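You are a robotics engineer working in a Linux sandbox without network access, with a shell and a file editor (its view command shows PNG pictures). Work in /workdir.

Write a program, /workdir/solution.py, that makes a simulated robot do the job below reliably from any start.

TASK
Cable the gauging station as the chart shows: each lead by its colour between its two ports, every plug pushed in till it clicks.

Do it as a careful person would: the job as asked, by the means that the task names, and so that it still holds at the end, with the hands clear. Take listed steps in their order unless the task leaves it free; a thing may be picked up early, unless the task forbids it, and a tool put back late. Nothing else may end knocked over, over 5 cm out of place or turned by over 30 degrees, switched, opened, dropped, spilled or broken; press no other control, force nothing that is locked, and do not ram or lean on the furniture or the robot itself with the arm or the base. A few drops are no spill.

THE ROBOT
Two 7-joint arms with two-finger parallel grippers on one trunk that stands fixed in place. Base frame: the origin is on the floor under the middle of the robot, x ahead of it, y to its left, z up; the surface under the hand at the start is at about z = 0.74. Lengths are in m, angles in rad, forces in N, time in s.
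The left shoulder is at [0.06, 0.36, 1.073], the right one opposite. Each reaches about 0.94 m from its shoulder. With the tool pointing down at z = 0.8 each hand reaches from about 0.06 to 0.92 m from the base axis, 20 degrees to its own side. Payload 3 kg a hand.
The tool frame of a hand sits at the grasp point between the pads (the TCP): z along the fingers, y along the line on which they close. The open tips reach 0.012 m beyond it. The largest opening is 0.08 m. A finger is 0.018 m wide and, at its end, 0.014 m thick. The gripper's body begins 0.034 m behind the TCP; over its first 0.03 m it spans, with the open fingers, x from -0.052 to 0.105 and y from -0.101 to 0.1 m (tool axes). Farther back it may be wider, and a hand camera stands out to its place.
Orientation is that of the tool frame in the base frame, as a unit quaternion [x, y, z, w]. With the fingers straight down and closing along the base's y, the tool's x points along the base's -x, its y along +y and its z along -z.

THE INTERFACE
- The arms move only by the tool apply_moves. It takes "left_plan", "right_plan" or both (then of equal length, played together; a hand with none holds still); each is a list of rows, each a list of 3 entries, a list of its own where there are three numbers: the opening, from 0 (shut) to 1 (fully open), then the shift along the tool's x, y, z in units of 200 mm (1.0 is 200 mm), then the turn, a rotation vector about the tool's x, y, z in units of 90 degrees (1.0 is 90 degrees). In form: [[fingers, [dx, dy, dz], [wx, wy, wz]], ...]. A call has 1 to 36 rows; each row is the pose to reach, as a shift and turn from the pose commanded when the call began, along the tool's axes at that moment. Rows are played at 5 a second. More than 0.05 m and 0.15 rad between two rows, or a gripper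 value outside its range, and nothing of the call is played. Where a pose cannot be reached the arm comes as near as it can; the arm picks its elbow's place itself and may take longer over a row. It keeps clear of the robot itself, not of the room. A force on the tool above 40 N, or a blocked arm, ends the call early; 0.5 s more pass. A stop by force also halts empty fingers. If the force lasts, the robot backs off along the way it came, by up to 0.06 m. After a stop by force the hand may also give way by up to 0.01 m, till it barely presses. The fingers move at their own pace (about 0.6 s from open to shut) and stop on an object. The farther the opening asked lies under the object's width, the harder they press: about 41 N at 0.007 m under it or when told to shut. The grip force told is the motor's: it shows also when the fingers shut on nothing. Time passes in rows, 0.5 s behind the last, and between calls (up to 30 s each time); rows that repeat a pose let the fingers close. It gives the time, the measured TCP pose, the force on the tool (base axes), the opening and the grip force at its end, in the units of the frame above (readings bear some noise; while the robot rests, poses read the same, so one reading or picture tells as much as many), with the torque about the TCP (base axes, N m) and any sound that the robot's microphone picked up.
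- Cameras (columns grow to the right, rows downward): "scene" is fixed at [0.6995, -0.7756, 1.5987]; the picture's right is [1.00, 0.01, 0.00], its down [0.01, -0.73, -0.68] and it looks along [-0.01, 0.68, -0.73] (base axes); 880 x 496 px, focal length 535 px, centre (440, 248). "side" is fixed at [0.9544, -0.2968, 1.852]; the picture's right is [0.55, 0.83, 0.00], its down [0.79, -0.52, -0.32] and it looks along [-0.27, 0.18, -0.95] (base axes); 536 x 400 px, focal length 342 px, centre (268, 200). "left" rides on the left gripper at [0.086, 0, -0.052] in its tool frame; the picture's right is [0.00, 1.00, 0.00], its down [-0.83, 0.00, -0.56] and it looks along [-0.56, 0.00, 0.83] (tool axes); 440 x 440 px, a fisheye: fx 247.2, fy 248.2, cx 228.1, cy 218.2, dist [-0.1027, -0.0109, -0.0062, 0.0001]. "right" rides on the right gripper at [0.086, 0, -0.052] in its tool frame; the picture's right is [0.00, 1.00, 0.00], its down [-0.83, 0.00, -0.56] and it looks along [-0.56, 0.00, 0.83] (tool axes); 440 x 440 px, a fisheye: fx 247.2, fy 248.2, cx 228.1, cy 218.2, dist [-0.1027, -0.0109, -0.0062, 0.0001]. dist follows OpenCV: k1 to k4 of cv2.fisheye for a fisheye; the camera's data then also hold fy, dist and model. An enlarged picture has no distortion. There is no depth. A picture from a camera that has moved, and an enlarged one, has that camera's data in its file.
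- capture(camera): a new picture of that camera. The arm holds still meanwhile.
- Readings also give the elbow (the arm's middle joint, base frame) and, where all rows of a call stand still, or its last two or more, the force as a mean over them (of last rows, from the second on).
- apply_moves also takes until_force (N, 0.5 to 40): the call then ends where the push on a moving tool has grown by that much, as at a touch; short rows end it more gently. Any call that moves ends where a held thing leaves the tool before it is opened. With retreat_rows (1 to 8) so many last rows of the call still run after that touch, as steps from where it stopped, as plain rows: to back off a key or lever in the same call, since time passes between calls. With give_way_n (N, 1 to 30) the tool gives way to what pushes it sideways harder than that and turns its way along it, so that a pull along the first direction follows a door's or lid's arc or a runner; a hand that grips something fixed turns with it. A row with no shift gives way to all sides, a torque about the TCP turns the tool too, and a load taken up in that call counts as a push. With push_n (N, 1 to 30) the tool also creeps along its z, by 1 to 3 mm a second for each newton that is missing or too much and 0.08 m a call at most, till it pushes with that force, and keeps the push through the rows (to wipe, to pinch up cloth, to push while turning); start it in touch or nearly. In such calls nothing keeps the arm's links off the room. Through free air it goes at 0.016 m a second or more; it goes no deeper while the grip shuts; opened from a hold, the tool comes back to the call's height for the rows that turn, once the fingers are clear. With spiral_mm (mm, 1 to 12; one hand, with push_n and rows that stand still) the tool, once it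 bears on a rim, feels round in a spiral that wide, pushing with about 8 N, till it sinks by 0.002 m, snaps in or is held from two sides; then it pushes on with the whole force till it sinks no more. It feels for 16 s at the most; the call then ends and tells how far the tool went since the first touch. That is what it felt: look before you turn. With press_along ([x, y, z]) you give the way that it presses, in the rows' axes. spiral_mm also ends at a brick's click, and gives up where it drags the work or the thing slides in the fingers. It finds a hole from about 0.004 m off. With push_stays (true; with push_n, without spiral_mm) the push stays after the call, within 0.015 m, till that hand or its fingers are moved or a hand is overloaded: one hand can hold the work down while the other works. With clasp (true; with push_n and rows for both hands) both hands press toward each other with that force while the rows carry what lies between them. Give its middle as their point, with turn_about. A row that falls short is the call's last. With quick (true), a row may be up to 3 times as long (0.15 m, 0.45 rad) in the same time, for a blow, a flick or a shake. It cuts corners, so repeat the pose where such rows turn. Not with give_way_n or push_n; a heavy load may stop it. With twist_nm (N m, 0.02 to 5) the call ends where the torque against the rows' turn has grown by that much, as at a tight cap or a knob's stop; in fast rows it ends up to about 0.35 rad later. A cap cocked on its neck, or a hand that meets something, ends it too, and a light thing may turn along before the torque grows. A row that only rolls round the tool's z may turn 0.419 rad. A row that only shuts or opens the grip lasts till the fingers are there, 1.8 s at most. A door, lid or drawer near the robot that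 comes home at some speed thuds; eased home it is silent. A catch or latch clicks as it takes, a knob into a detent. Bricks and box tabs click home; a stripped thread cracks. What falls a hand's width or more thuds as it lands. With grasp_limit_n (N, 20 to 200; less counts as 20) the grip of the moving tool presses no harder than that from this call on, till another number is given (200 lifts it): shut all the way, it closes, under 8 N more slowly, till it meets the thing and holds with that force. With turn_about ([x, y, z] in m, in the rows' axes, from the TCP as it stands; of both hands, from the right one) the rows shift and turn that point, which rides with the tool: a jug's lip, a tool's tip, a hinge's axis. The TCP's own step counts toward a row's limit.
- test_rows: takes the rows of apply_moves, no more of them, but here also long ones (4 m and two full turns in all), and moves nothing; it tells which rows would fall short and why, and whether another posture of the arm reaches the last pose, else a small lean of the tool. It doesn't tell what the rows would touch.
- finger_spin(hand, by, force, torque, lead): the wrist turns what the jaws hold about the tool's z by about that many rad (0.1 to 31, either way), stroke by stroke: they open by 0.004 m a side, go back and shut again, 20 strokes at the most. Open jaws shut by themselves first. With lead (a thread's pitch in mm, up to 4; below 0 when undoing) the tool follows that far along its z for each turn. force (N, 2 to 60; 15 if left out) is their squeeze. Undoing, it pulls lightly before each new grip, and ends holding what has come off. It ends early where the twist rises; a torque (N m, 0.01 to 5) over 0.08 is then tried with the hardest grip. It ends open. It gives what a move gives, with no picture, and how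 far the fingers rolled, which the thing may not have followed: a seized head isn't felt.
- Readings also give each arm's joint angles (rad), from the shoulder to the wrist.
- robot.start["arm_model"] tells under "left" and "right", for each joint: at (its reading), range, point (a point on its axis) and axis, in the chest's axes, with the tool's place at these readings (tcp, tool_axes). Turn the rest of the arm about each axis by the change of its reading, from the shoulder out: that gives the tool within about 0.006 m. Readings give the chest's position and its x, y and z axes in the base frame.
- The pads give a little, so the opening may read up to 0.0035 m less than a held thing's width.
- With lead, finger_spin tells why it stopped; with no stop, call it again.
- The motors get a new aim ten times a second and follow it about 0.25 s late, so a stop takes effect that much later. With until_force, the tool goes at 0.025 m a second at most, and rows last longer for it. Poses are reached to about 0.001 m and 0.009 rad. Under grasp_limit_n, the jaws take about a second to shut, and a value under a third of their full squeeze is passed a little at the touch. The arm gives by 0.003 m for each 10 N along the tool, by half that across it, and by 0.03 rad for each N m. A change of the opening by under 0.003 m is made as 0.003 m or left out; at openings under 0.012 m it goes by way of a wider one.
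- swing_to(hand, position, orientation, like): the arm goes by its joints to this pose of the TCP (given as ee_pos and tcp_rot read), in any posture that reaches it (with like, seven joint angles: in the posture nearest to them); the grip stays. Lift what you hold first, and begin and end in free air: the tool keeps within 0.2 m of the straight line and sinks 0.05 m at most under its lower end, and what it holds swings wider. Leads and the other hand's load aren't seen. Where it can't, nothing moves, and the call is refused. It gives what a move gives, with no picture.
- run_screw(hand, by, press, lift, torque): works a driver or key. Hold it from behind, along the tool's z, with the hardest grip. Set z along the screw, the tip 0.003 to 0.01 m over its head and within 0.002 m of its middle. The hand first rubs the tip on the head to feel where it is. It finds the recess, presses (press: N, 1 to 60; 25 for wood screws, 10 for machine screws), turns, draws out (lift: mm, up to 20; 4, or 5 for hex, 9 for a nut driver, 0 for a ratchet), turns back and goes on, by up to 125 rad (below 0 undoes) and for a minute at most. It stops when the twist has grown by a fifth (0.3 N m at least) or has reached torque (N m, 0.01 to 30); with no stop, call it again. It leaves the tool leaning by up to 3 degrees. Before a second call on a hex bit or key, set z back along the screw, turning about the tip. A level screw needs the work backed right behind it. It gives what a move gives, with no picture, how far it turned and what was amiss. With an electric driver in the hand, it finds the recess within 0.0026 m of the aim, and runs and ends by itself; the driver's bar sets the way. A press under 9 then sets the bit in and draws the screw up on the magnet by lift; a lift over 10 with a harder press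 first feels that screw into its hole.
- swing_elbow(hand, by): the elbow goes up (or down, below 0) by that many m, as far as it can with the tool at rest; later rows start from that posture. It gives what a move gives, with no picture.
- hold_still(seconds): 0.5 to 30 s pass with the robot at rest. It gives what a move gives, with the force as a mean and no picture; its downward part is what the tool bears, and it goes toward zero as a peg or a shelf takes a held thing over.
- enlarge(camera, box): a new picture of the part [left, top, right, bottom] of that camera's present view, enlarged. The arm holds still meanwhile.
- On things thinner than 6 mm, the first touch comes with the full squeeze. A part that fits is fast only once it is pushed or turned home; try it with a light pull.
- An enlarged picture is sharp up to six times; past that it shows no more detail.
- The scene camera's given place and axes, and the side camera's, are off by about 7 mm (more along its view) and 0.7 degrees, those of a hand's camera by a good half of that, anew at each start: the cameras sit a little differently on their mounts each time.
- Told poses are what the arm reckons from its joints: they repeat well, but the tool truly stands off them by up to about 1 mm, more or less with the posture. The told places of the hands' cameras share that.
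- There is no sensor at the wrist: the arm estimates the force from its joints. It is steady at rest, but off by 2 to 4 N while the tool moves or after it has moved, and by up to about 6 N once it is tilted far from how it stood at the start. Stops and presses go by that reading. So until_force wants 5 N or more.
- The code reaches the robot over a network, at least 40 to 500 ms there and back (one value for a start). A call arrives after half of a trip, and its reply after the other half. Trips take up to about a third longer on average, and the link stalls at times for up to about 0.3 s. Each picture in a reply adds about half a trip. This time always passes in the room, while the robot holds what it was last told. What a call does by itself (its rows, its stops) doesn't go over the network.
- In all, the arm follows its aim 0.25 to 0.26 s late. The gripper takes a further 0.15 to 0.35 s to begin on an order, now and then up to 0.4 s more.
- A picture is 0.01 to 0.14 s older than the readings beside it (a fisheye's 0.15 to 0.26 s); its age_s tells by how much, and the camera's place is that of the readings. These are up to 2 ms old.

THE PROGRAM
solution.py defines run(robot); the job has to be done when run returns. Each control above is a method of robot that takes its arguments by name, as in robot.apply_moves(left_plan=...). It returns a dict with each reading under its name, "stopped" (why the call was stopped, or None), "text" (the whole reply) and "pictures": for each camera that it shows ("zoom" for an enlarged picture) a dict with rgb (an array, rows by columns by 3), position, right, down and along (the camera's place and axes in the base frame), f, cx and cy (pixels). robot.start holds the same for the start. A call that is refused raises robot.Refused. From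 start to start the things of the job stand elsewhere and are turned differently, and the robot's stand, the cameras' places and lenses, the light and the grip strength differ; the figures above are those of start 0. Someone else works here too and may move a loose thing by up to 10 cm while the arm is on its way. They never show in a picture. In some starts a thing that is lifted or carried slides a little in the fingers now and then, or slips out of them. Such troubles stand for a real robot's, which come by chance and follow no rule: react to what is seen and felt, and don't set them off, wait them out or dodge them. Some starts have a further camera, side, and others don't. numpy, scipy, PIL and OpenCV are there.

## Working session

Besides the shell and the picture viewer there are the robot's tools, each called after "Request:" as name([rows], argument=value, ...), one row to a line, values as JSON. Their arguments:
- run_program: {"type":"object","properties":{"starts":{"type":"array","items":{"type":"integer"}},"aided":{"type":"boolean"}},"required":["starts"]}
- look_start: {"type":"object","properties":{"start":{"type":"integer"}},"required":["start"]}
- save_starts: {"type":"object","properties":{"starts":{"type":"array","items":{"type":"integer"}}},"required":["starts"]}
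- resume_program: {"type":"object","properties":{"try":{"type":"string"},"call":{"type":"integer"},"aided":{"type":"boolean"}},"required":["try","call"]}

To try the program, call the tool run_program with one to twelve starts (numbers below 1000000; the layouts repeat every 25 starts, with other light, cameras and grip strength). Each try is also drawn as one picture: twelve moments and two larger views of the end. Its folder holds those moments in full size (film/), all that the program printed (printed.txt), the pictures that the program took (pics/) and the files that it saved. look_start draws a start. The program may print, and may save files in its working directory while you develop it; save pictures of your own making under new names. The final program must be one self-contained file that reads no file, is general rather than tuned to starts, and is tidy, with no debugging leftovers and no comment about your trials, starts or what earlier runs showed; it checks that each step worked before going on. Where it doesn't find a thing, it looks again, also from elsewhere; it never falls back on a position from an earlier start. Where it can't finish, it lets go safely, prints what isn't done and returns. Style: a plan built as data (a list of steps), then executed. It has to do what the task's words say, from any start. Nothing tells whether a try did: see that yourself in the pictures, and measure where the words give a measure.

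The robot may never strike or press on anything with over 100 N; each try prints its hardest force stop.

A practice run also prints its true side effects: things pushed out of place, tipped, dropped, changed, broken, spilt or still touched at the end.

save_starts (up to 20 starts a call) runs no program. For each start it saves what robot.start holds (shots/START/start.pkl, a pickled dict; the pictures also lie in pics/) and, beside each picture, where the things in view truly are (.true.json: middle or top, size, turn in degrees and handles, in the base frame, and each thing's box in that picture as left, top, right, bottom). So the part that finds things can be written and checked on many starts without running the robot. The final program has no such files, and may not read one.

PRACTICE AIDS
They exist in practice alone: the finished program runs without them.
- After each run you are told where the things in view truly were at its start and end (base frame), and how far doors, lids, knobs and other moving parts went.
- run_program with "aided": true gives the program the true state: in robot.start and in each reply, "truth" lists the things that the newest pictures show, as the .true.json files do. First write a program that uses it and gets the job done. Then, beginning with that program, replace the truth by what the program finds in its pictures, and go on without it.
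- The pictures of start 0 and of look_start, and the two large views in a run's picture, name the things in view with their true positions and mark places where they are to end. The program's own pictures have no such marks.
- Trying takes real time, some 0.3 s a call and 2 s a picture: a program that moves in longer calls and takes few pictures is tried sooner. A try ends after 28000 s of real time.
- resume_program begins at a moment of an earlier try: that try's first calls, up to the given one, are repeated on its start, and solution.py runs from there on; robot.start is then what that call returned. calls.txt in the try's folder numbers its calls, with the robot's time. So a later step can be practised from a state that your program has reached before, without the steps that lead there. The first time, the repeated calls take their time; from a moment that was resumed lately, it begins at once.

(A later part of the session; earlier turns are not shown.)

View /workdir/v/m0.png

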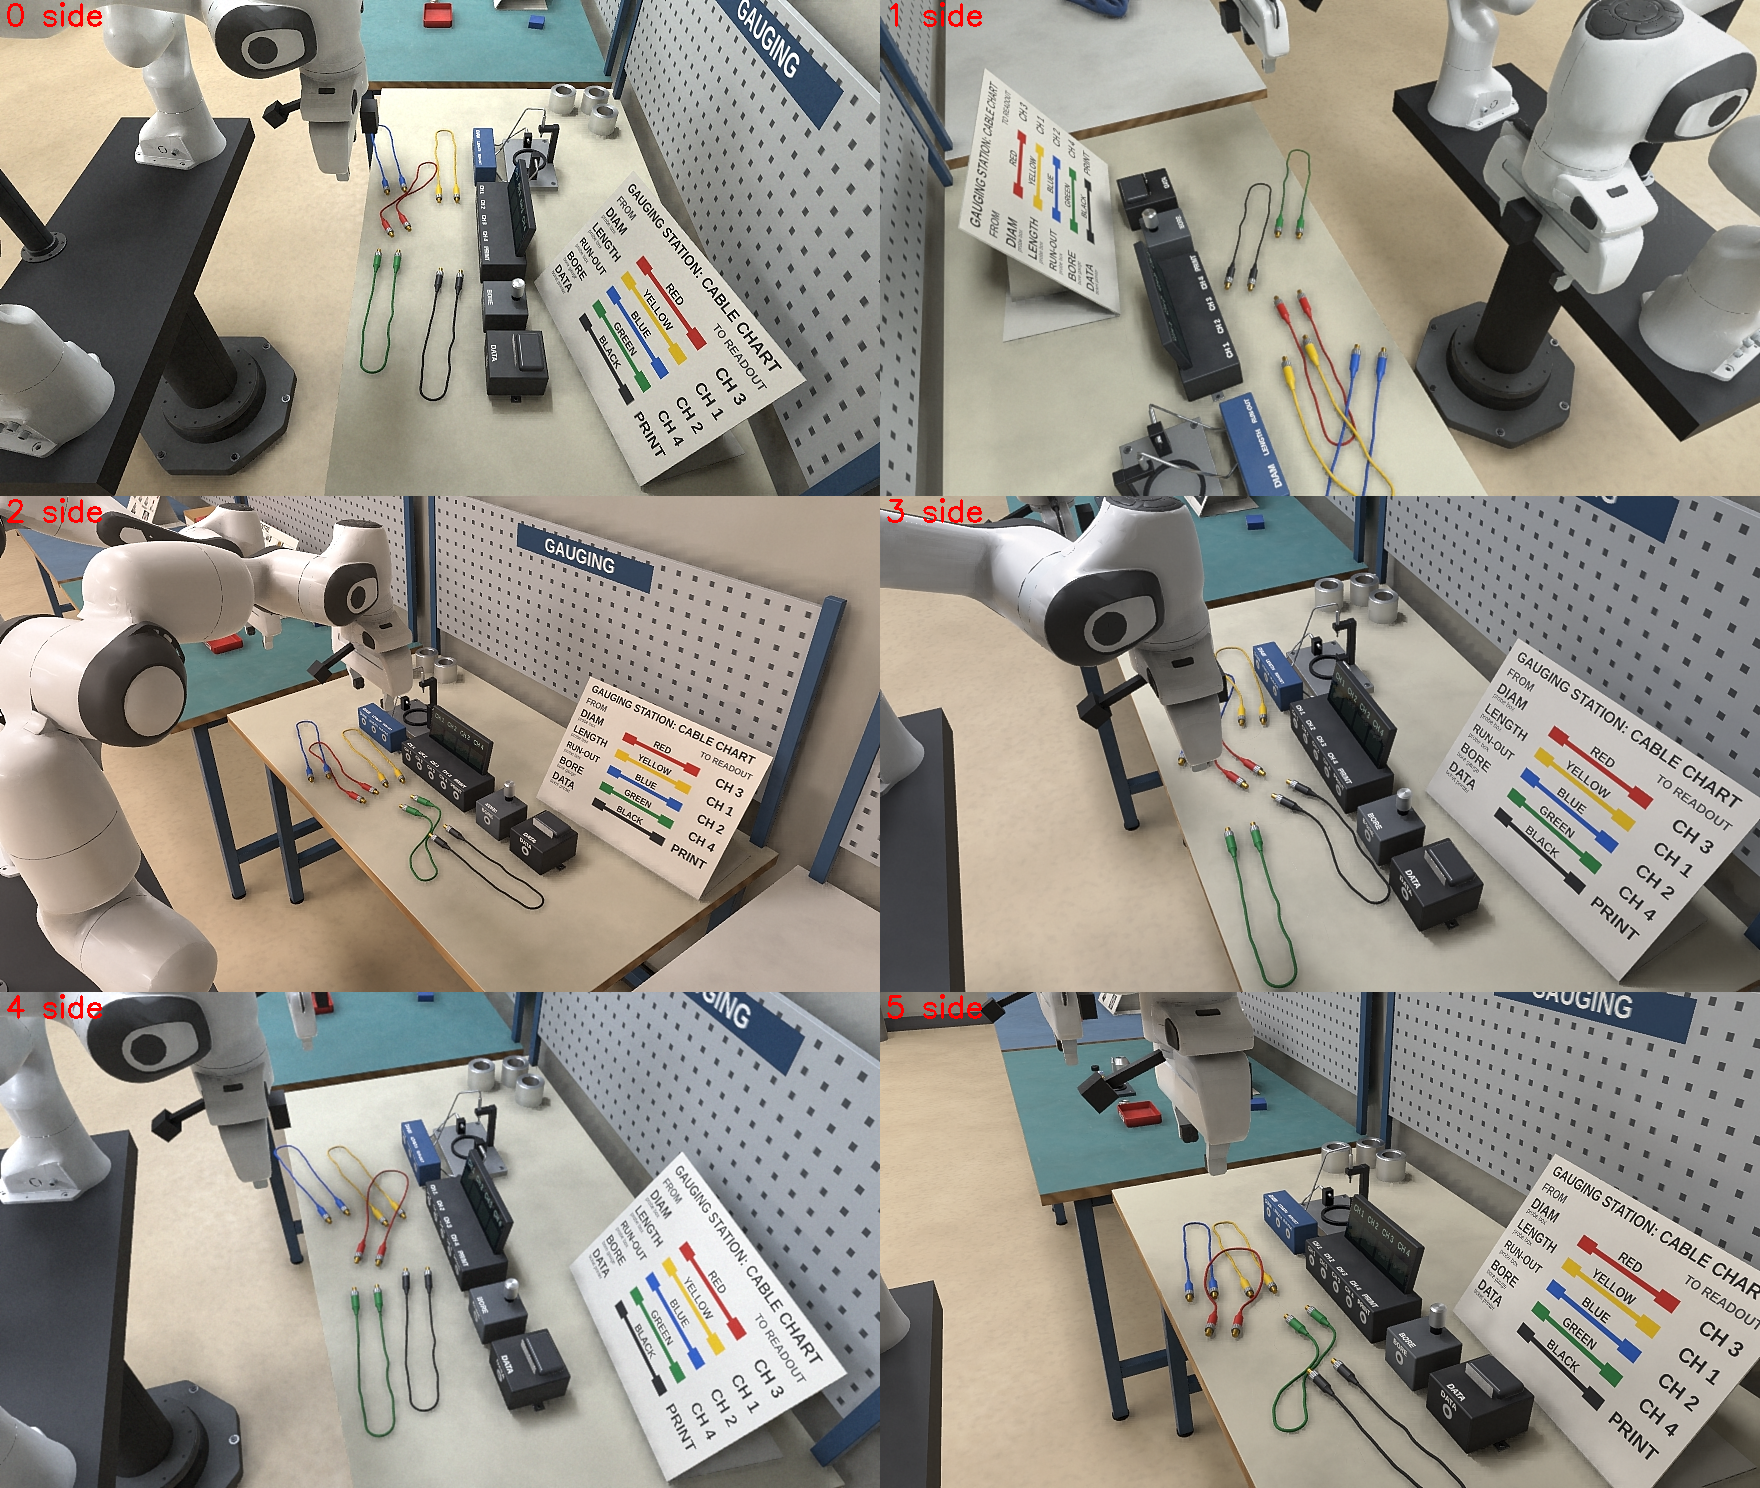

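View /workdir/v/m6.png

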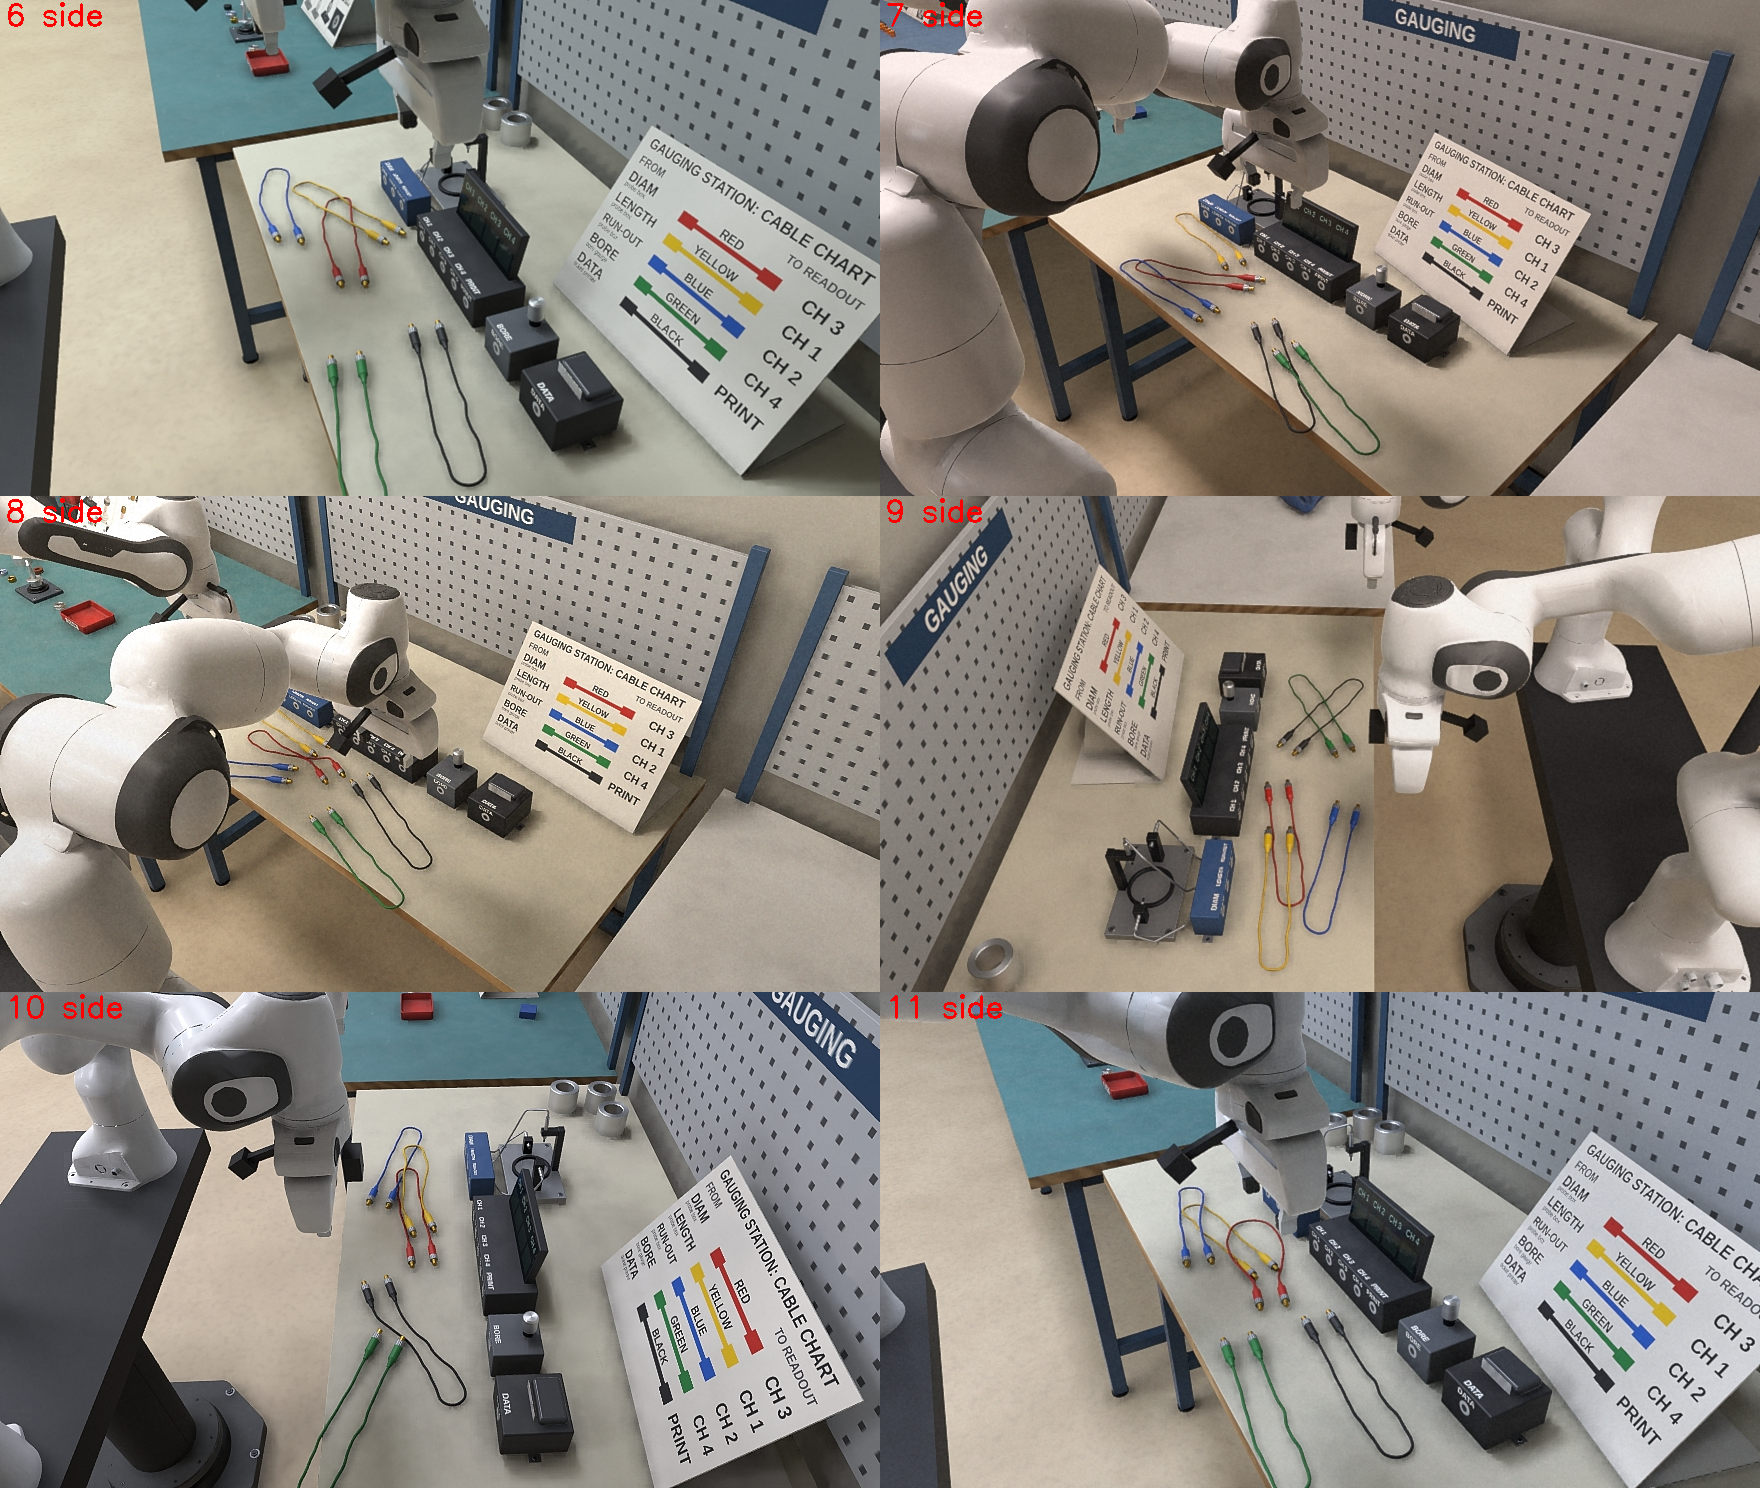

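View /workdir/v/m12.png

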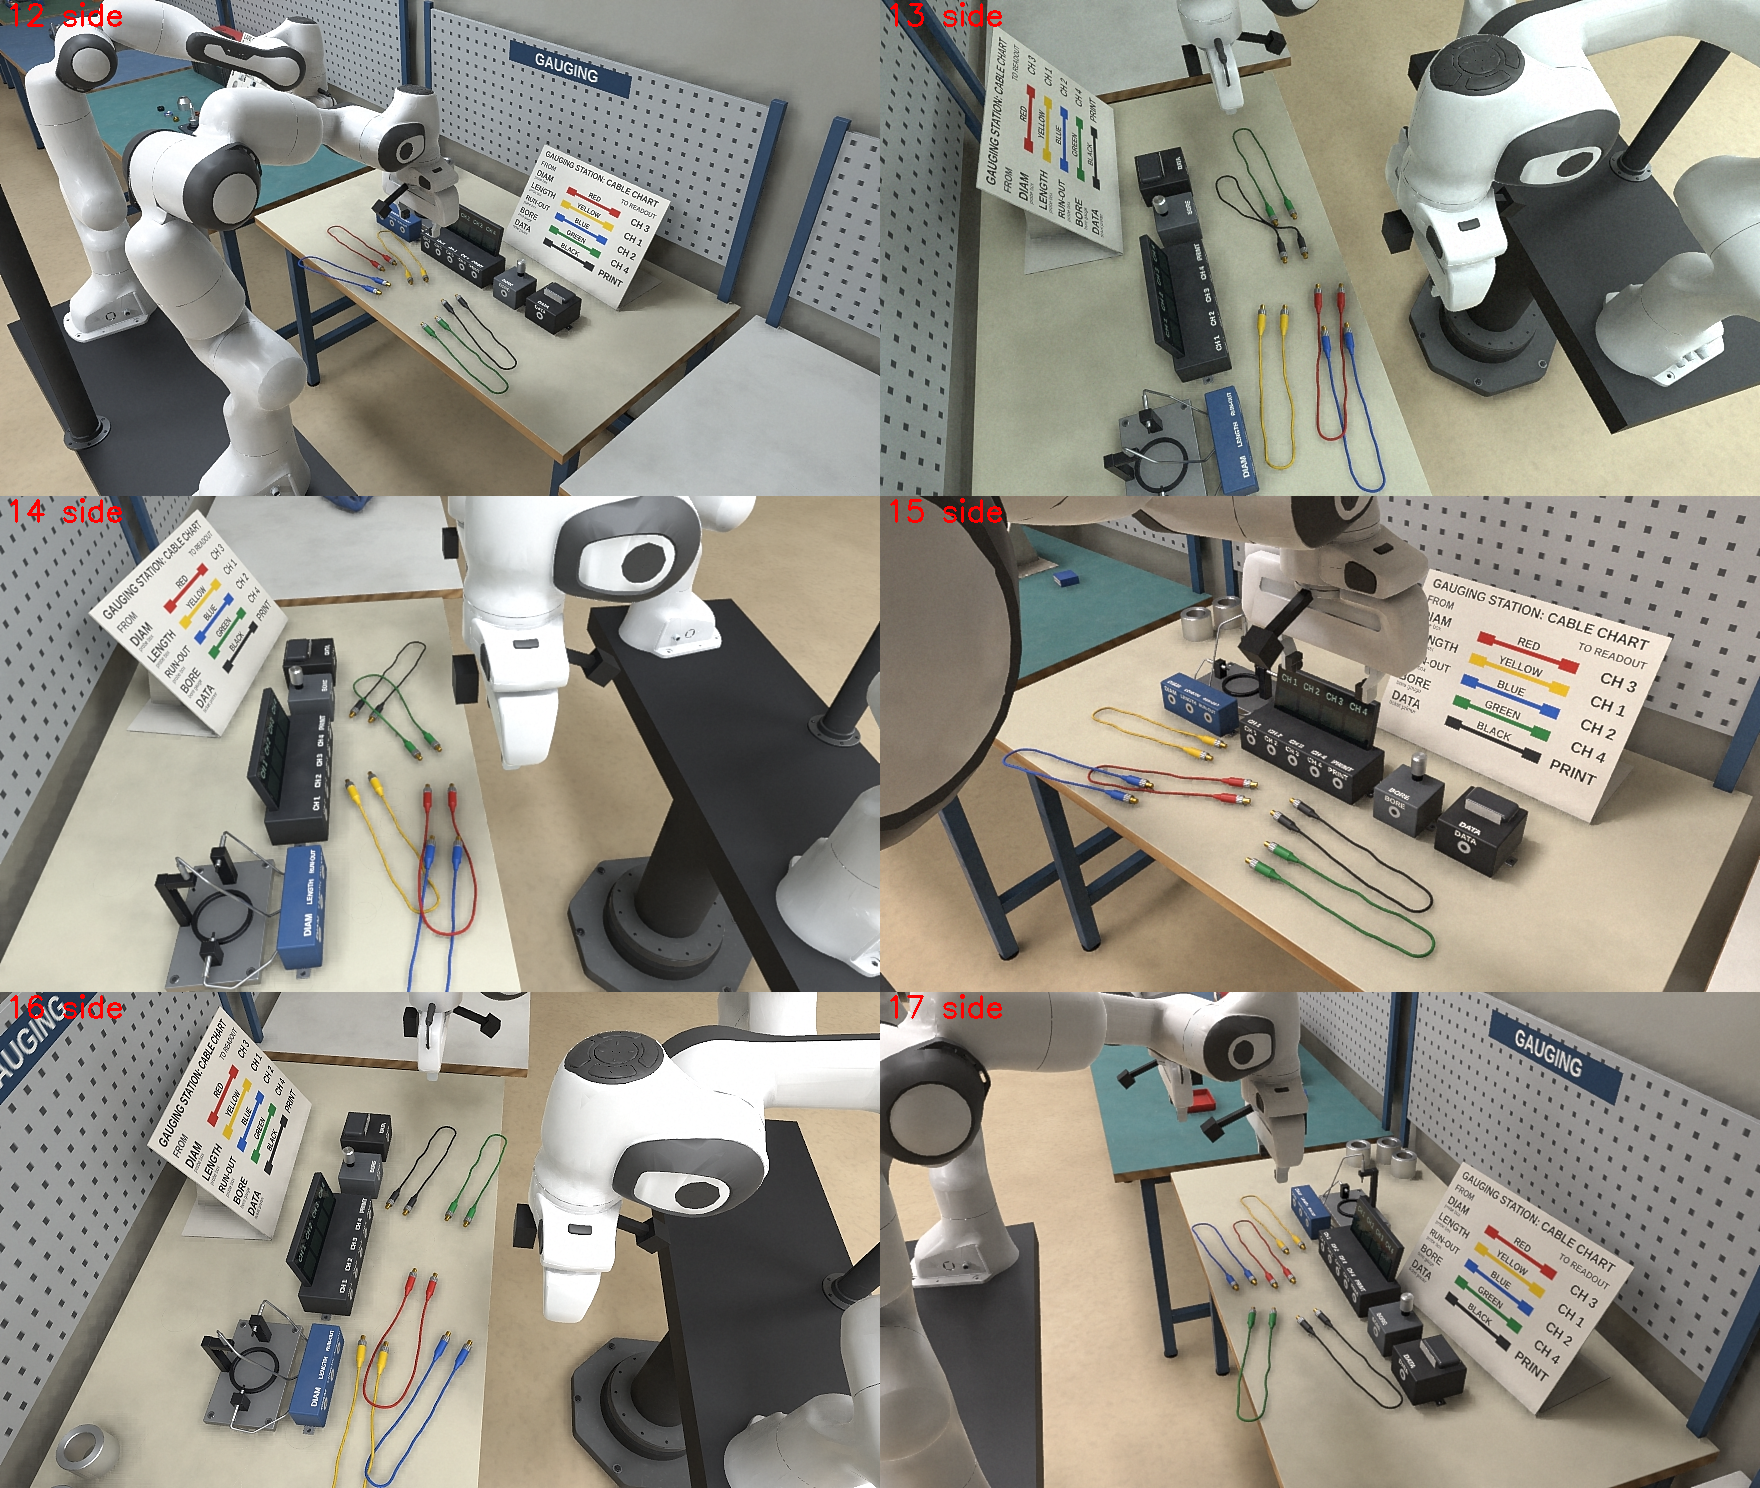

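View /workdir/v/m18.png

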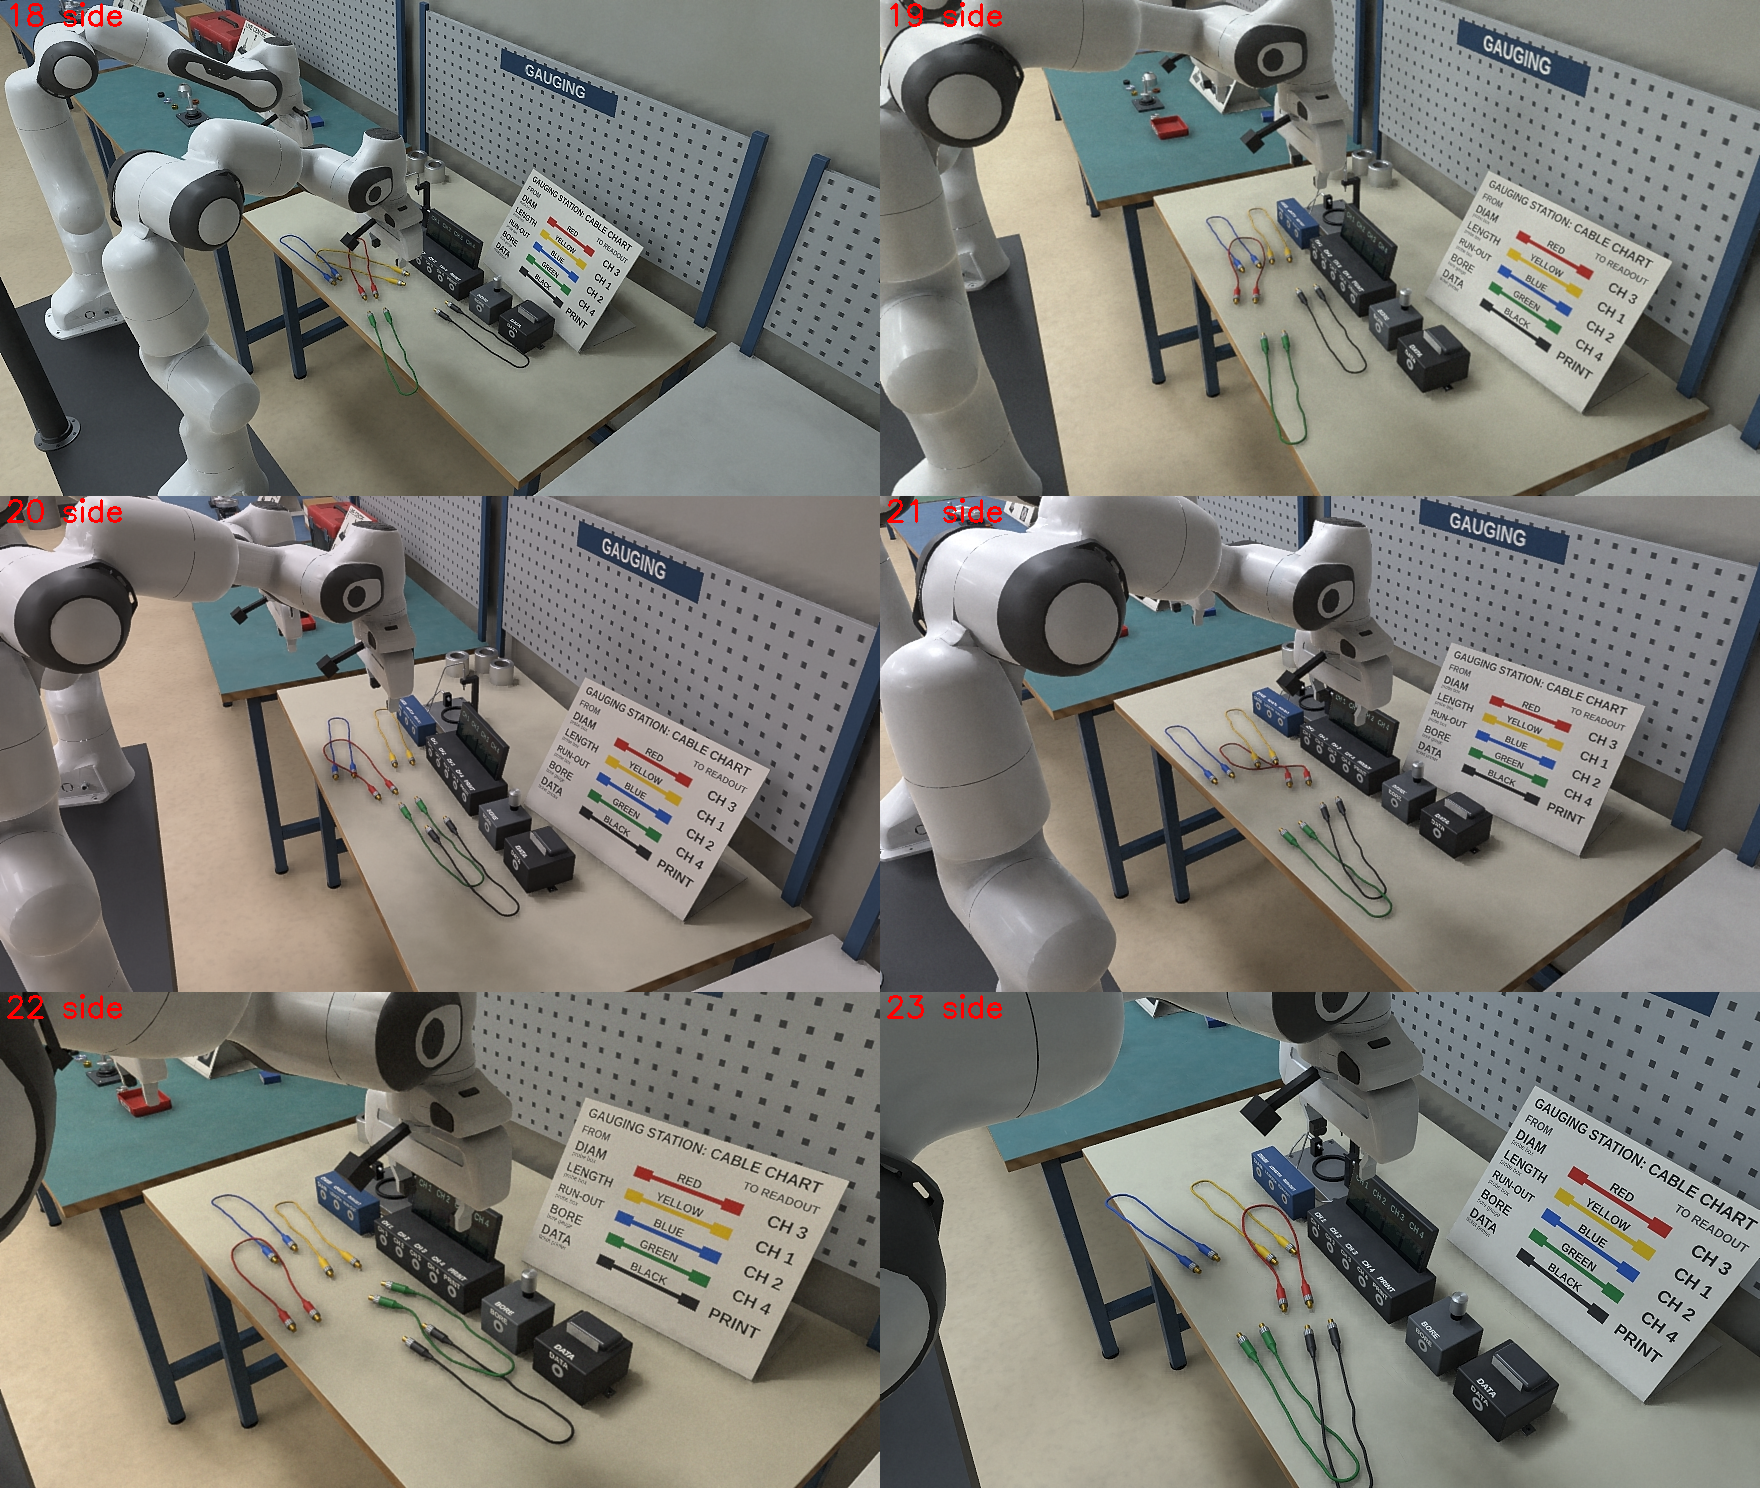

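```bash
cd /workdir; cat > tr.py <<'E'
import json,glob,numpy as np
for s in range(25):
    th={}
    for f in glob.glob(f'shots/{s}/pics/*.true.json'):
        for t in json.load(open(f))['things']:
            th[(t['name'],tuple(t['centre']))]=t
    print(s, '; '.join(f"{k[0][:3]} {t['centre'][0]:.2f},{t['centre'][1]:.2f},{t['centre'][2]:.3f} {t['yaw']:.0f}/{t.get('tilt')}" for k,t in sorted(th.items()) if 'plug' in k[0]), set(k[0] for k in th if 'plug' not in k[0] and 'lead' not in k[0]))
E
python3 tr.py
cat > solution.py <<'E'
import numpy as np, pickle
from scipy.spatial.transform import Rotation as Rot
def run(robot):
    print(robot.start['text'])
    print([a for a in dir(robot) if not a.startswith('_')])
    def pose(pitch, yaw):
        R = Rot.from_euler('z', yaw, degrees=True)*Rot.from_euler('y', -pitch, degrees=True)*Rot.from_quat([0,1,0,0])
        return R.as_quat().tolist()
    out=[]
    for hand,p,pi,ya in [('left',[0.62,0.25,0.95],0,0),('left',[0.66,0.25,0.86],10,0),('left',[0.68,0.25,0.82],30,0),('left',[0.55,0.35,1.05],0,0),('right',[0.66,-0.1,0.86],10,0),('right',[0.70,0.0,0.82],20,0)]:
        try:
            r=robot.swing_to(hand=hand,position=p,orientation=pose(pi,ya))
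            print(r['text'])
            r=robot.capture(camera=hand)
            print(r['text'])
            r=robot.enlarge(camera=hand,box=[140,120,320,300])
            print(r['text'], {k:v for k,v in r['pictures']['zoom'].items() if k!='rgb'}, r['pictures']['zoom']['rgb'].shape)
        except robot.Refused as e:
            print('refused',e)
E
```

```text
0 bla 0.69,-0.09,0.747 -10/90; bla 0.74,-0.10,0.747 -10/90; blu 0.56,0.20,0.747 11/90; blu 0.61,0.21,0.747 9/90; gre 0.56,-0.04,0.747 -5/90; gre 0.61,-0.04,0.747 -5/90; red 0.58,0.06,0.747 22/90; red 0.62,0.08,0.747 24/90; yel 0.69,0.17,0.747 -1/90; yel 0.74,0.17,0.747 -1/90 set()
1 bla 0.70,-0.04,0.747 -31/90; bla 0.74,-0.06,0.747 -31/90; blu 0.56,0.21,0.747 -35/90; blu 0.60,0.19,0.748 52/90; gre 0.57,-0.13,0.747 57/90; gre 0.61,-0.15,0.747 175/90; red 0.63,0.05,0.747 -7/90; red 0.68,0.05,0.747 -3/90; yel 0.66,0.14,0.747 5/90; yel 0.71,0.17,0.747 -9/90 set()
2 bla 0.68,-0.14,0.747 0/90; bla 0.72,-0.14,0.747 3/90; blu 0.57,0.24,0.747 -22/90; blu 0.61,0.23,0.747 -21/90; gre 0.69,-0.02,0.747 17/90; gre 0.73,-0.01,0.747 15/90; red 0.61,0.10,0.747 11/90; red 0.65,0.11,0.747 12/90; yel 0.70,0.12,0.747 -16/90; yel 0.74,0.11,0.747 -16/90 set()
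3 bla 0.70,-0.03,0.747 29/90; bla 0.73,-0.01,0.747 29/90; blu 0.57,0.16,0.747 -33/90; blu 0.61,0.14,0.747 -37/90; gre 0.58,-0.08,0.747 -10/90; gre 0.63,-0.09,0.747 -10/90; red 0.64,0.06,0.747 22/90; red 0.68,0.07,0.747 21/90; yel 0.70,0.22,0.747 -21/90; yel 0.74,0.21,0.747 -23/90 set()
4 bla 0.69,-0.15,0.747 -15/90; bla 0.73,-0.15,0.747 -15/90; blu 0.57,0.07,0.747 15/90; blu 0.61,0.09,0.747 15/90; gre 0.59,-0.17,0.747 -10/90; gre 0.63,-0.17,0.747 -10/90; red 0.62,-0.05,0.747 -29/90; red 0.66,-0.07,0.747 -26/90; yel 0.68,0.04,0.747 10/90; yel 0.72,0.05,0.747 15/90 set()
5 bla 0.67,-0.05,0.747 5/90; bla 0.71,-0.04,0.747 5/90; blu 0.56,0.26,0.747 -17/90; blu 0.60,0.25,0.747 -31/90; gre 0.69,0.09,0.747 9/90; gre 0.73,0.10,0.747 7/90; red 0.57,0.15,0.747 -29/90; red 0.61,0.14,0.747 -31/90; yel 0.66,0.23,0.747 -7/90; yel 0.70,0.23,0.747 -8/90 set()
6 bla 0.69,-0.09,0.747 -12/90; bla 0.73,-0.09,0.747 -12/90; blu 0.54,0.27,0.747 3/90; blu 0.58,0.25,0.747 -4/90; gre 0.55,-0.11,0.747 -13/90; gre 0.59,-0.11,0.747 -13/90; red 0.62,0.10,0.747 -4/90; red 0.66,0.09,0.747 -13/90; yel 0.71,0.19,0.748 108/90; yel 0.75,0.21,0.747 23/90 set()
7 bla 0.61,-0.07,0.747 -30/90; bla 0.64,-0.09,0.747 -30/90; blu 0.55,0.07,0.747 4/90; blu 0.59,0.07,0.747 2/90; gre 0.59,-0.15,0.748 73/90; gre 0.63,-0.16,0.747 -15/90; red 0.68,0.07,0.747 36/90; red 0.71,0.08,0.747 30/90; yel 0.71,0.17,0.747 -22/90; yel 0.74,0.16,0.747 -22/90 set()
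8 bla 0.69,-0.02,0.747 -22/90; bla 0.73,-0.03,0.747 -22/90; blu 0.60,0.14,0.747 29/90; blu 0.63,0.16,0.747 28/90; gre 0.56,-0.03,0.747 -17/90; gre 0.60,-0.04,0.747 -16/90; red 0.67,0.08,0.747 -21/90; red 0.71,0.06,0.747 -20/90; yel 0.71,0.16,0.747 -18/90; yel 0.75,0.16,0.747 -6/90 set()
9 bla 0.68,-0.09,0.747 -110/90; bla 0.71,-0.11,0.748 57/89; blu 0.56,0.10,0.747 -13/90; blu 0.60,0.09,0.747 -13/90; gre 0.58,-0.11,0.747 37/90; gre 0.61,-0.09,0.748 116/88; red 0.69,0.04,0.747 8/90; red 0.73,0.05,0.747 8/90; yel 0.68,0.16,0.747 2/90; yel 0.72,0.16,0.747 0/90 set()
10 bla 0.58,-0.04,0.747 14/90; bla 0.62,-0.03,0.747 14/90; blu 0.58,0.23,0.747 -18/90; blu 0.62,0.21,0.747 -18/90; gre 0.59,-0.15,0.747 -26/90; gre 0.63,-0.16,0.747 -27/90; red 0.66,0.05,0.747 3/90; red 0.70,0.06,0.747 3/90; yel 0.66,0.13,0.747 11/90; yel 0.69,0.14,0.747 16/90 set()
11 bla 0.69,0.01,0.747 -8/90; bla 0.73,0.01,0.747 -8/90; blu 0.58,0.29,0.747 -17/90; blu 0.62,0.28,0.747 59/90; gre 0.56,0.02,0.747 -11/90; gre 0.60,0.02,0.747 -11/90; red 0.65,0.12,0.747 -17/90; red 0.69,0.11,0.747 -19/90; yel 0.66,0.20,0.747 2/90; yel 0.70,0.21,0.747 5/90 set()
12 bla 0.66,-0.19,0.747 -16/90; bla 0.70,-0.20,0.747 -16/90; blu 0.56,-0.01,0.747 16/90; blu 0.60,0.00,0.747 15/90; gre 0.56,-0.23,0.747 -9/90; gre 0.61,-0.24,0.747 -9/90; red 0.64,0.07,0.747 -2/90; red 0.68,0.07,0.747 -2/90; yel 0.67,-0.03,0.747 -30/90; yel 0.70,-0.05,0.747 -30/90 set()
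13 bla 0.59,-0.01,0.747 -4/90; bla 0.63,-0.01,0.747 -4/90; blu 0.56,0.21,0.747 -11/90; blu 0.61,0.20,0.747 -13/90; gre 0.59,-0.11,0.747 4/90; gre 0.63,-0.10,0.747 -117/90; red 0.55,0.13,0.747 -22/90; red 0.59,0.12,0.747 -20/90; yel 0.67,0.14,0.747 -20/90; yel 0.71,0.13,0.747 -20/90 {'cable chart'}
14 bla 0.70,-0.15,0.747 -32/90; bla 0.73,-0.17,0.747 -37/90; blu 0.58,0.20,0.747 -14/90; blu 0.62,0.20,0.747 58/90; gre 0.59,-0.05,0.747 21/90; gre 0.63,-0.04,0.747 24/90; red 0.57,0.09,0.747 -7/90; red 0.61,0.09,0.747 -9/90; yel 0.70,0.04,0.747 18/90; yel 0.74,0.06,0.747 16/90 set()
15 bla 0.68,-0.04,0.747 -8/90; bla 0.72,-0.04,0.747 -8/90; blu 0.56,0.20,0.747 15/90; blu 0.60,0.21,0.748 96/90; gre 0.58,-0.08,0.747 0/90; gre 0.63,-0.08,0.747 0/90; red 0.67,0.06,0.747 22/90; red 0.70,0.08,0.747 24/90; yel 0.72,0.20,0.747 7/90; yel 0.76,0.20,0.747 7/90 set()
16 bla 0.70,-0.12,0.747 -21/90; bla 0.74,-0.14,0.747 -21/90; blu 0.56,0.21,0.747 -29/90; blu 0.60,0.20,0.747 -26/90; gre 0.57,-0.11,0.747 -19/90; gre 0.61,-0.12,0.747 -19/90; red 0.64,0.08,0.747 -12/90; red 0.68,0.07,0.747 -12/90; yel 0.70,0.23,0.747 -15/90; yel 0.74,0.23,0.747 1/90 set()
17 bla 0.67,-0.09,0.747 11/90; bla 0.71,-0.08,0.747 11/90; blu 0.56,0.10,0.747 6/90; blu 0.60,0.10,0.747 6/90; gre 0.57,-0.03,0.747 -24/90; gre 0.61,-0.04,0.747 -25/90; red 0.65,0.08,0.747 3/90; red 0.69,0.08,0.747 3/90; yel 0.71,0.19,0.747 6/90; yel 0.75,0.20,0.747 6/90 set()
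18 bla 0.71,-0.21,0.747 3/90; bla 0.75,-0.21,0.747 3/90; blu 0.56,0.09,0.747 -3/90; blu 0.59,0.10,0.748 82/89; gre 0.56,-0.12,0.747 0/90; gre 0.60,-0.13,0.747 -67/90; red 0.60,-0.01,0.747 -21/90; red 0.63,-0.03,0.748 65/88; yel 0.69,-0.03,0.747 23/90; yel 0.73,0.00,0.747 15/90 set()
19 bla 0.70,-0.08,0.747 -7/90; bla 0.74,-0.08,0.747 -7/90; blu 0.62,0.10,0.747 -6/90; blu 0.66,0.10,0.747 -2/90; gre 0.57,-0.19,0.747 -18/90; gre 0.61,-0.20,0.747 -18/90; red 0.57,-0.01,0.747 -28/90; red 0.61,-0.03,0.747 -26/90; yel 0.70,0.10,0.747 -17/90; yel 0.74,0.09,0.747 -17/90 set()
20 bla 0.68,-0.13,0.747 6/90; bla 0.73,-0.11,0.747 -3/90; blu 0.56,0.17,0.747 -16/90; blu 0.60,0.17,0.747 -14/90; gre 0.66,-0.03,0.747 0/90; gre 0.70,-0.02,0.747 -2/90; red 0.62,0.06,0.747 6/90; red 0.66,0.07,0.747 3/90; yel 0.70,0.17,0.747 -11/90; yel 0.74,0.16,0.747 -11/90 set()
21 bla 0.67,-0.09,0.747 -24/90; bla 0.71,-0.09,0.747 -28/90; blu 0.55,0.17,0.747 -6/90; blu 0.59,0.16,0.747 -6/90; gre 0.57,-0.11,0.747 -8/90; gre 0.61,-0.11,0.747 -9/90; red 0.68,0.06,0.747 -29/90; red 0.72,0.04,0.747 -30/90; yel 0.66,0.16,0.747 -17/90; yel 0.70,0.15,0.747 -122/90 set()
22 bla 0.68,-0.01,0.747 4/90; bla 0.72,-0.01,0.747 3/90; blu 0.62,0.35,0.747 -11/90; blu 0.66,0.36,0.747 -6/90; gre 0.70,0.11,0.747 24/90; gre 0.74,0.13,0.747 23/90; red 0.55,0.17,0.747 -9/90; red 0.60,0.17,0.747 -9/90; yel 0.68,0.26,0.747 -13/90; yel 0.72,0.25,0.747 -2/90 set()
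23 bla 0.66,-0.06,0.747 -20/90; bla 0.69,-0.07,0.747 -27/90; blu 0.57,0.20,0.747 12/90; blu 0.61,0.21,0.747 12/90; gre 0.57,-0.02,0.747 -3/90; gre 0.60,-0.02,0.747 -10/90; red 0.66,0.04,0.747 -25/90; red 0.70,0.03,0.747 -25/90; yel 0.69,0.15,0.747 0/90; yel 0.73,0.15,0.747 5/90 set()
24 bla 0.66,-0.05,0.748 -174/90; bla 0.70,-0.05,0.747 5/90; blu 0.57,0.26,0.747 11/90; blu 0.61,0.27,0.747 11/90; gre 0.63,0.04,0.747 -3/90; gre 0.68,0.04,0.747 -5/90; red 0.60,0.14,0.747 -10/90; red 0.64,0.13,0.747 -10/90; yel 0.69,0.20,0.747 -15/90; yel 0.73,0.19,0.747 -16/90 set()
```

Request:
run_program(starts=[0], aided=true)

```text
start 0: the program ran to its end; ended at 13 s after 18 calls; force stops 0; side effects: none; picture: runs/003_start0/film.png
truly, at the start (base frame, m): red lead middle [0.627, 0.198, 0.743]; red plug middle [0.579, 0.06, 0.747], turned 22.0 degrees; red plug middle [0.617, 0.079, 0.747], turned 24.0 degrees; yellow lead middle [0.711, 0.324, 0.743]; yellow plug middle [0.694, 0.174, 0.747], turned -1.0 degrees; yellow plug middle [0.736, 0.175, 0.747], turned -1.0 degrees; blue lead middle [0.551, 0.351, 0.743]; blue plug middle [0.565, 0.2, 0.747], turned 11.0 degrees; blue plug middle [0.606, 0.21, 0.747], turned 9.0 degrees; green lead middle [0.579, -0.189, 0.743]; green plug middle [0.564, -0.038, 0.747], turned -5.0 degrees; green plug middle [0.606, -0.04, 0.747], turned -5.0 degrees; black lead middle [0.696, -0.242, 0.743]; black plug middle [0.695, -0.09, 0.747], turned -10.0 degrees; black plug middle [0.737, -0.096, 0.747], turned -10.0 degrees
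truly, at the end (base frame, m): red lead middle [0.627, 0.198, 0.743]; red plug middle [0.579, 0.06, 0.747], turned 22.0 degrees; red plug middle [0.617, 0.079, 0.747], turned 24.0 degrees; yellow lead middle [0.711, 0.324, 0.743]; yellow plug middle [0.694, 0.174, 0.747], turned -1.0 degrees; yellow plug middle [0.736, 0.175, 0.747], turned -1.0 degrees; blue lead middle [0.551, 0.351, 0.743]; blue plug middle [0.565, 0.2, 0.747], turned 11.0 degrees; blue plug middle [0.606, 0.21, 0.747], turned 9.0 degrees; green lead middle [0.579, -0.189, 0.743]; green plug middle [0.564, -0.038, 0.747], turned -5.0 degrees; green plug middle [0.606, -0.04, 0.747], turned -5.0 degrees; black lead middle [0.696, -0.242, 0.743]; black plug middle [0.695, -0.09, 0.747], turned -10.0 degrees; black plug middle [0.737, -0.096, 0.747], turned -10.0 degrees; cable chart middle [1.041, -0.268, 0.873], turned -74.0 degrees
est position: [-0.0002, -0.0001, 1.0729]
chest axes: [[1.0, 0.0001, 0.0], [-0.0001, 1.0, 0.0], [0.0, 0.0, 1.0]]
taken
2.11 times; it has an f, cx and cy of its own {'position': array([0.4648, 0.3505, 1.1019]), 'right': array([-0.0038,  1.    , -0.004 ]), 'down': array([0.8267, 0.0054, 0.5626]), 'along': array([ 0.5626, -0.0012, -0.8267]), 'f': 522.5, 'cx': 214.4, 'cy': 242.6, 'age_s': 0.187} (440, 440, 3)
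clock: 10.5
left_ee_pos: [0.5501, 0.3506, 1.0498]
left_tcp_rot: [-0.002, 1.0, -0.003, 0.0]
left_contact_force: [0.6, 1.5, -1.2]
left_torque: [-0.15, 0.01, 0.06]
left_opening: 0.0802
left_grip_force: 0.0
left_joint angles: [-0.073, -0.147, 0.089, 2.295, 0.023, 0.991, 0.005]
left_elbow: [0.095, 0.3548, 1.3979]
right_ee_pos: [0.6602, -0.1004, 0.8597]
right_tcp_rot: [0.002, 0.996, 0.001, 0.085]
right_contact_force: [-0.8, -1.9, 0.3]
right_torque: [0.16, 0.03, 0.01]
right_opening: 0.0802
right_grip_force: 0.0
right_joint angles: [0.831, 0.59, -0.426, 1.929, 0.305, 0.532, 0.239]
right_elbow: [0.2461, -0.2071, 1.294]
chest position: [-0.0001, -0.0001, 1.0729]
chest axes: [[1.0, 0.0001, 0.0], [-0.0001, 1.0, 0.0], [0.0, 0.0, 1.0]]
taken
2.11 times; it has an f, cx and cy of its own {'position': array([ 0.5661, -0.0995,  0.8968]), 'right': array([0.0036, 1.    , 0.0031]), 'down': array([ 0.7195, -0.0048,  0.6945]), 'along': array([ 6.945e-01, -3.000e-04, -7.195e-01]), 'f': 522.5, 'cx': 214.4, 'cy': 242.6, 'age_s': 0.211} (440, 440, 3)
clock: 12.1
left_ee_pos: [0.55, 0.3498, 1.0497]
left_tcp_rot: [-0.002, 1.0, 0.002, 0.0]
left_contact_force: [0.9, 2.0, -0.9]
left_torque: [-0.27, 0.08, 0.01]
left_opening: 0.0802
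left_grip_force: 0.1
left_joint angles: [-0.073, -0.147, 0.093, 2.295, 0.012, 0.991, 0.016]
left_elbow: [0.095, 0.3548, 1.3979]
right_ee_pos: [0.6999, -0.0002, 0.8201]
right_tcp_rot: [0.0, 0.985, -0.002, 0.175]
right_contact_force: [-2.1, -1.2, -0.2]
right_torque: [0.09, -0.14, -0.02]
right_opening: 0.0802
right_grip_force: 0.0
right_joint angles: [0.895, 0.848, -0.405, 1.662, 0.22, 0.401, 0.473]
right_elbow: [0.2648, -0.1561, 1.2253]
chest position: [-0.0001, 0.0, 1.0729]
chest axes: [[1.0, 0.0001, 0.0], [-0.0001, 1.0, -0.0001], [0.0, 0.0001, 1.0]]
taken
2.11 times; it has an f, cx and cy of its own {'position': array([6.008e-01, 3.000e-04, 8.392e-01]), 'right': array([8.e-04, 1.e+00, 5.e-04]), 'down': array([ 0.5827, -0.0009,  0.8126]), 'along': array([ 8.126e-01, -4.000e-04, -5.827e-01]), 'f': 522.5, 'cx': 214.4, 'cy': 242.6, 'age_s': 0.185} (440, 440, 3)
```

```bash
cd /workdir; ls runs/003_start0 runs/003_start0/pics; cat runs/003_start0/calls.txt; grep -n -i "\['" runs/003_start0/printed.txt; cat > tile.py <<'E'
import sys,cv2,numpy as np
# tile.py out cols size files...
out,cols,size=sys.argv[1],int(sys.argv[2]),int(sys.argv[3])
ims=[]
for f in sys.argv[4:]:
    im=cv2.imread(f); s=size/im.shape[1]
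    im=cv2.resize(im,None,fx=s,fy=s,interpolation=cv2.INTER_CUBIC if s>1 else cv2.INTER_AREA)
    cv2.putText(im,f.split('/')[-1][:-4],(3,14),0,0.5,(255,0,255),1)
    ims.append(im)
h=max(i.shape[0] for i in ims)
ims=[cv2.copyMakeBorder(i,0,h-i.shape[0],0,size-i.shape[1],0) for i in ims]
while len(ims)%cols: ims.append(np.zeros_like(ims[0]))
cv2.imwrite(out,np.vstack([np.hstack(ims[i:i+cols]) for i in range(0,len(ims),cols)]))
E
python3 tile.py v/a.png 4 440 $(ls runs/003_start0/pics/*.png | grep -v 000_)
```

```text
runs/003_start0:
calls.txt
film
film.png
pics
printed.txt
solution.py

runs/003_start0/pics:
000_left.json
000_left.png
000_right.json
000_right.png
000_scene.json
000_scene.png
000_side.json
000_side.png
002_left.json
002_left.png
003_zoom.json
003_zoom.png
005_left.json
005_left.png
006_zoom.json
006_zoom.png
009_left.json
009_left.png
010_zoom.json
010_zoom.png
012_left.json
012_left.png
013_zoom.json
013_zoom.png
016_right.json
016_right.png
017_zoom.json
017_zoom.png
019_right.json
019_right.png
020_zoom.json
020_zoom.png
1 1.6 s swing_to
2 1.7 s capture
3 1.9 s enlarge
4 3.4 s swing_to
5 3.5 s capture
6 3.7 s enlarge
7 5.4 s swing_to
8 5.6 s capture
9 5.8 s enlarge
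10 8.2 s swing_to
11 8.4 s capture
12 8.6 s enlarge
13 10.5 s swing_to
14 10.6 s capture
15 10.8 s enlarge
16 12.1 s swing_to
17 12.3 s capture
18 12.4 s enlarge
20:['Refused', 'start']
```

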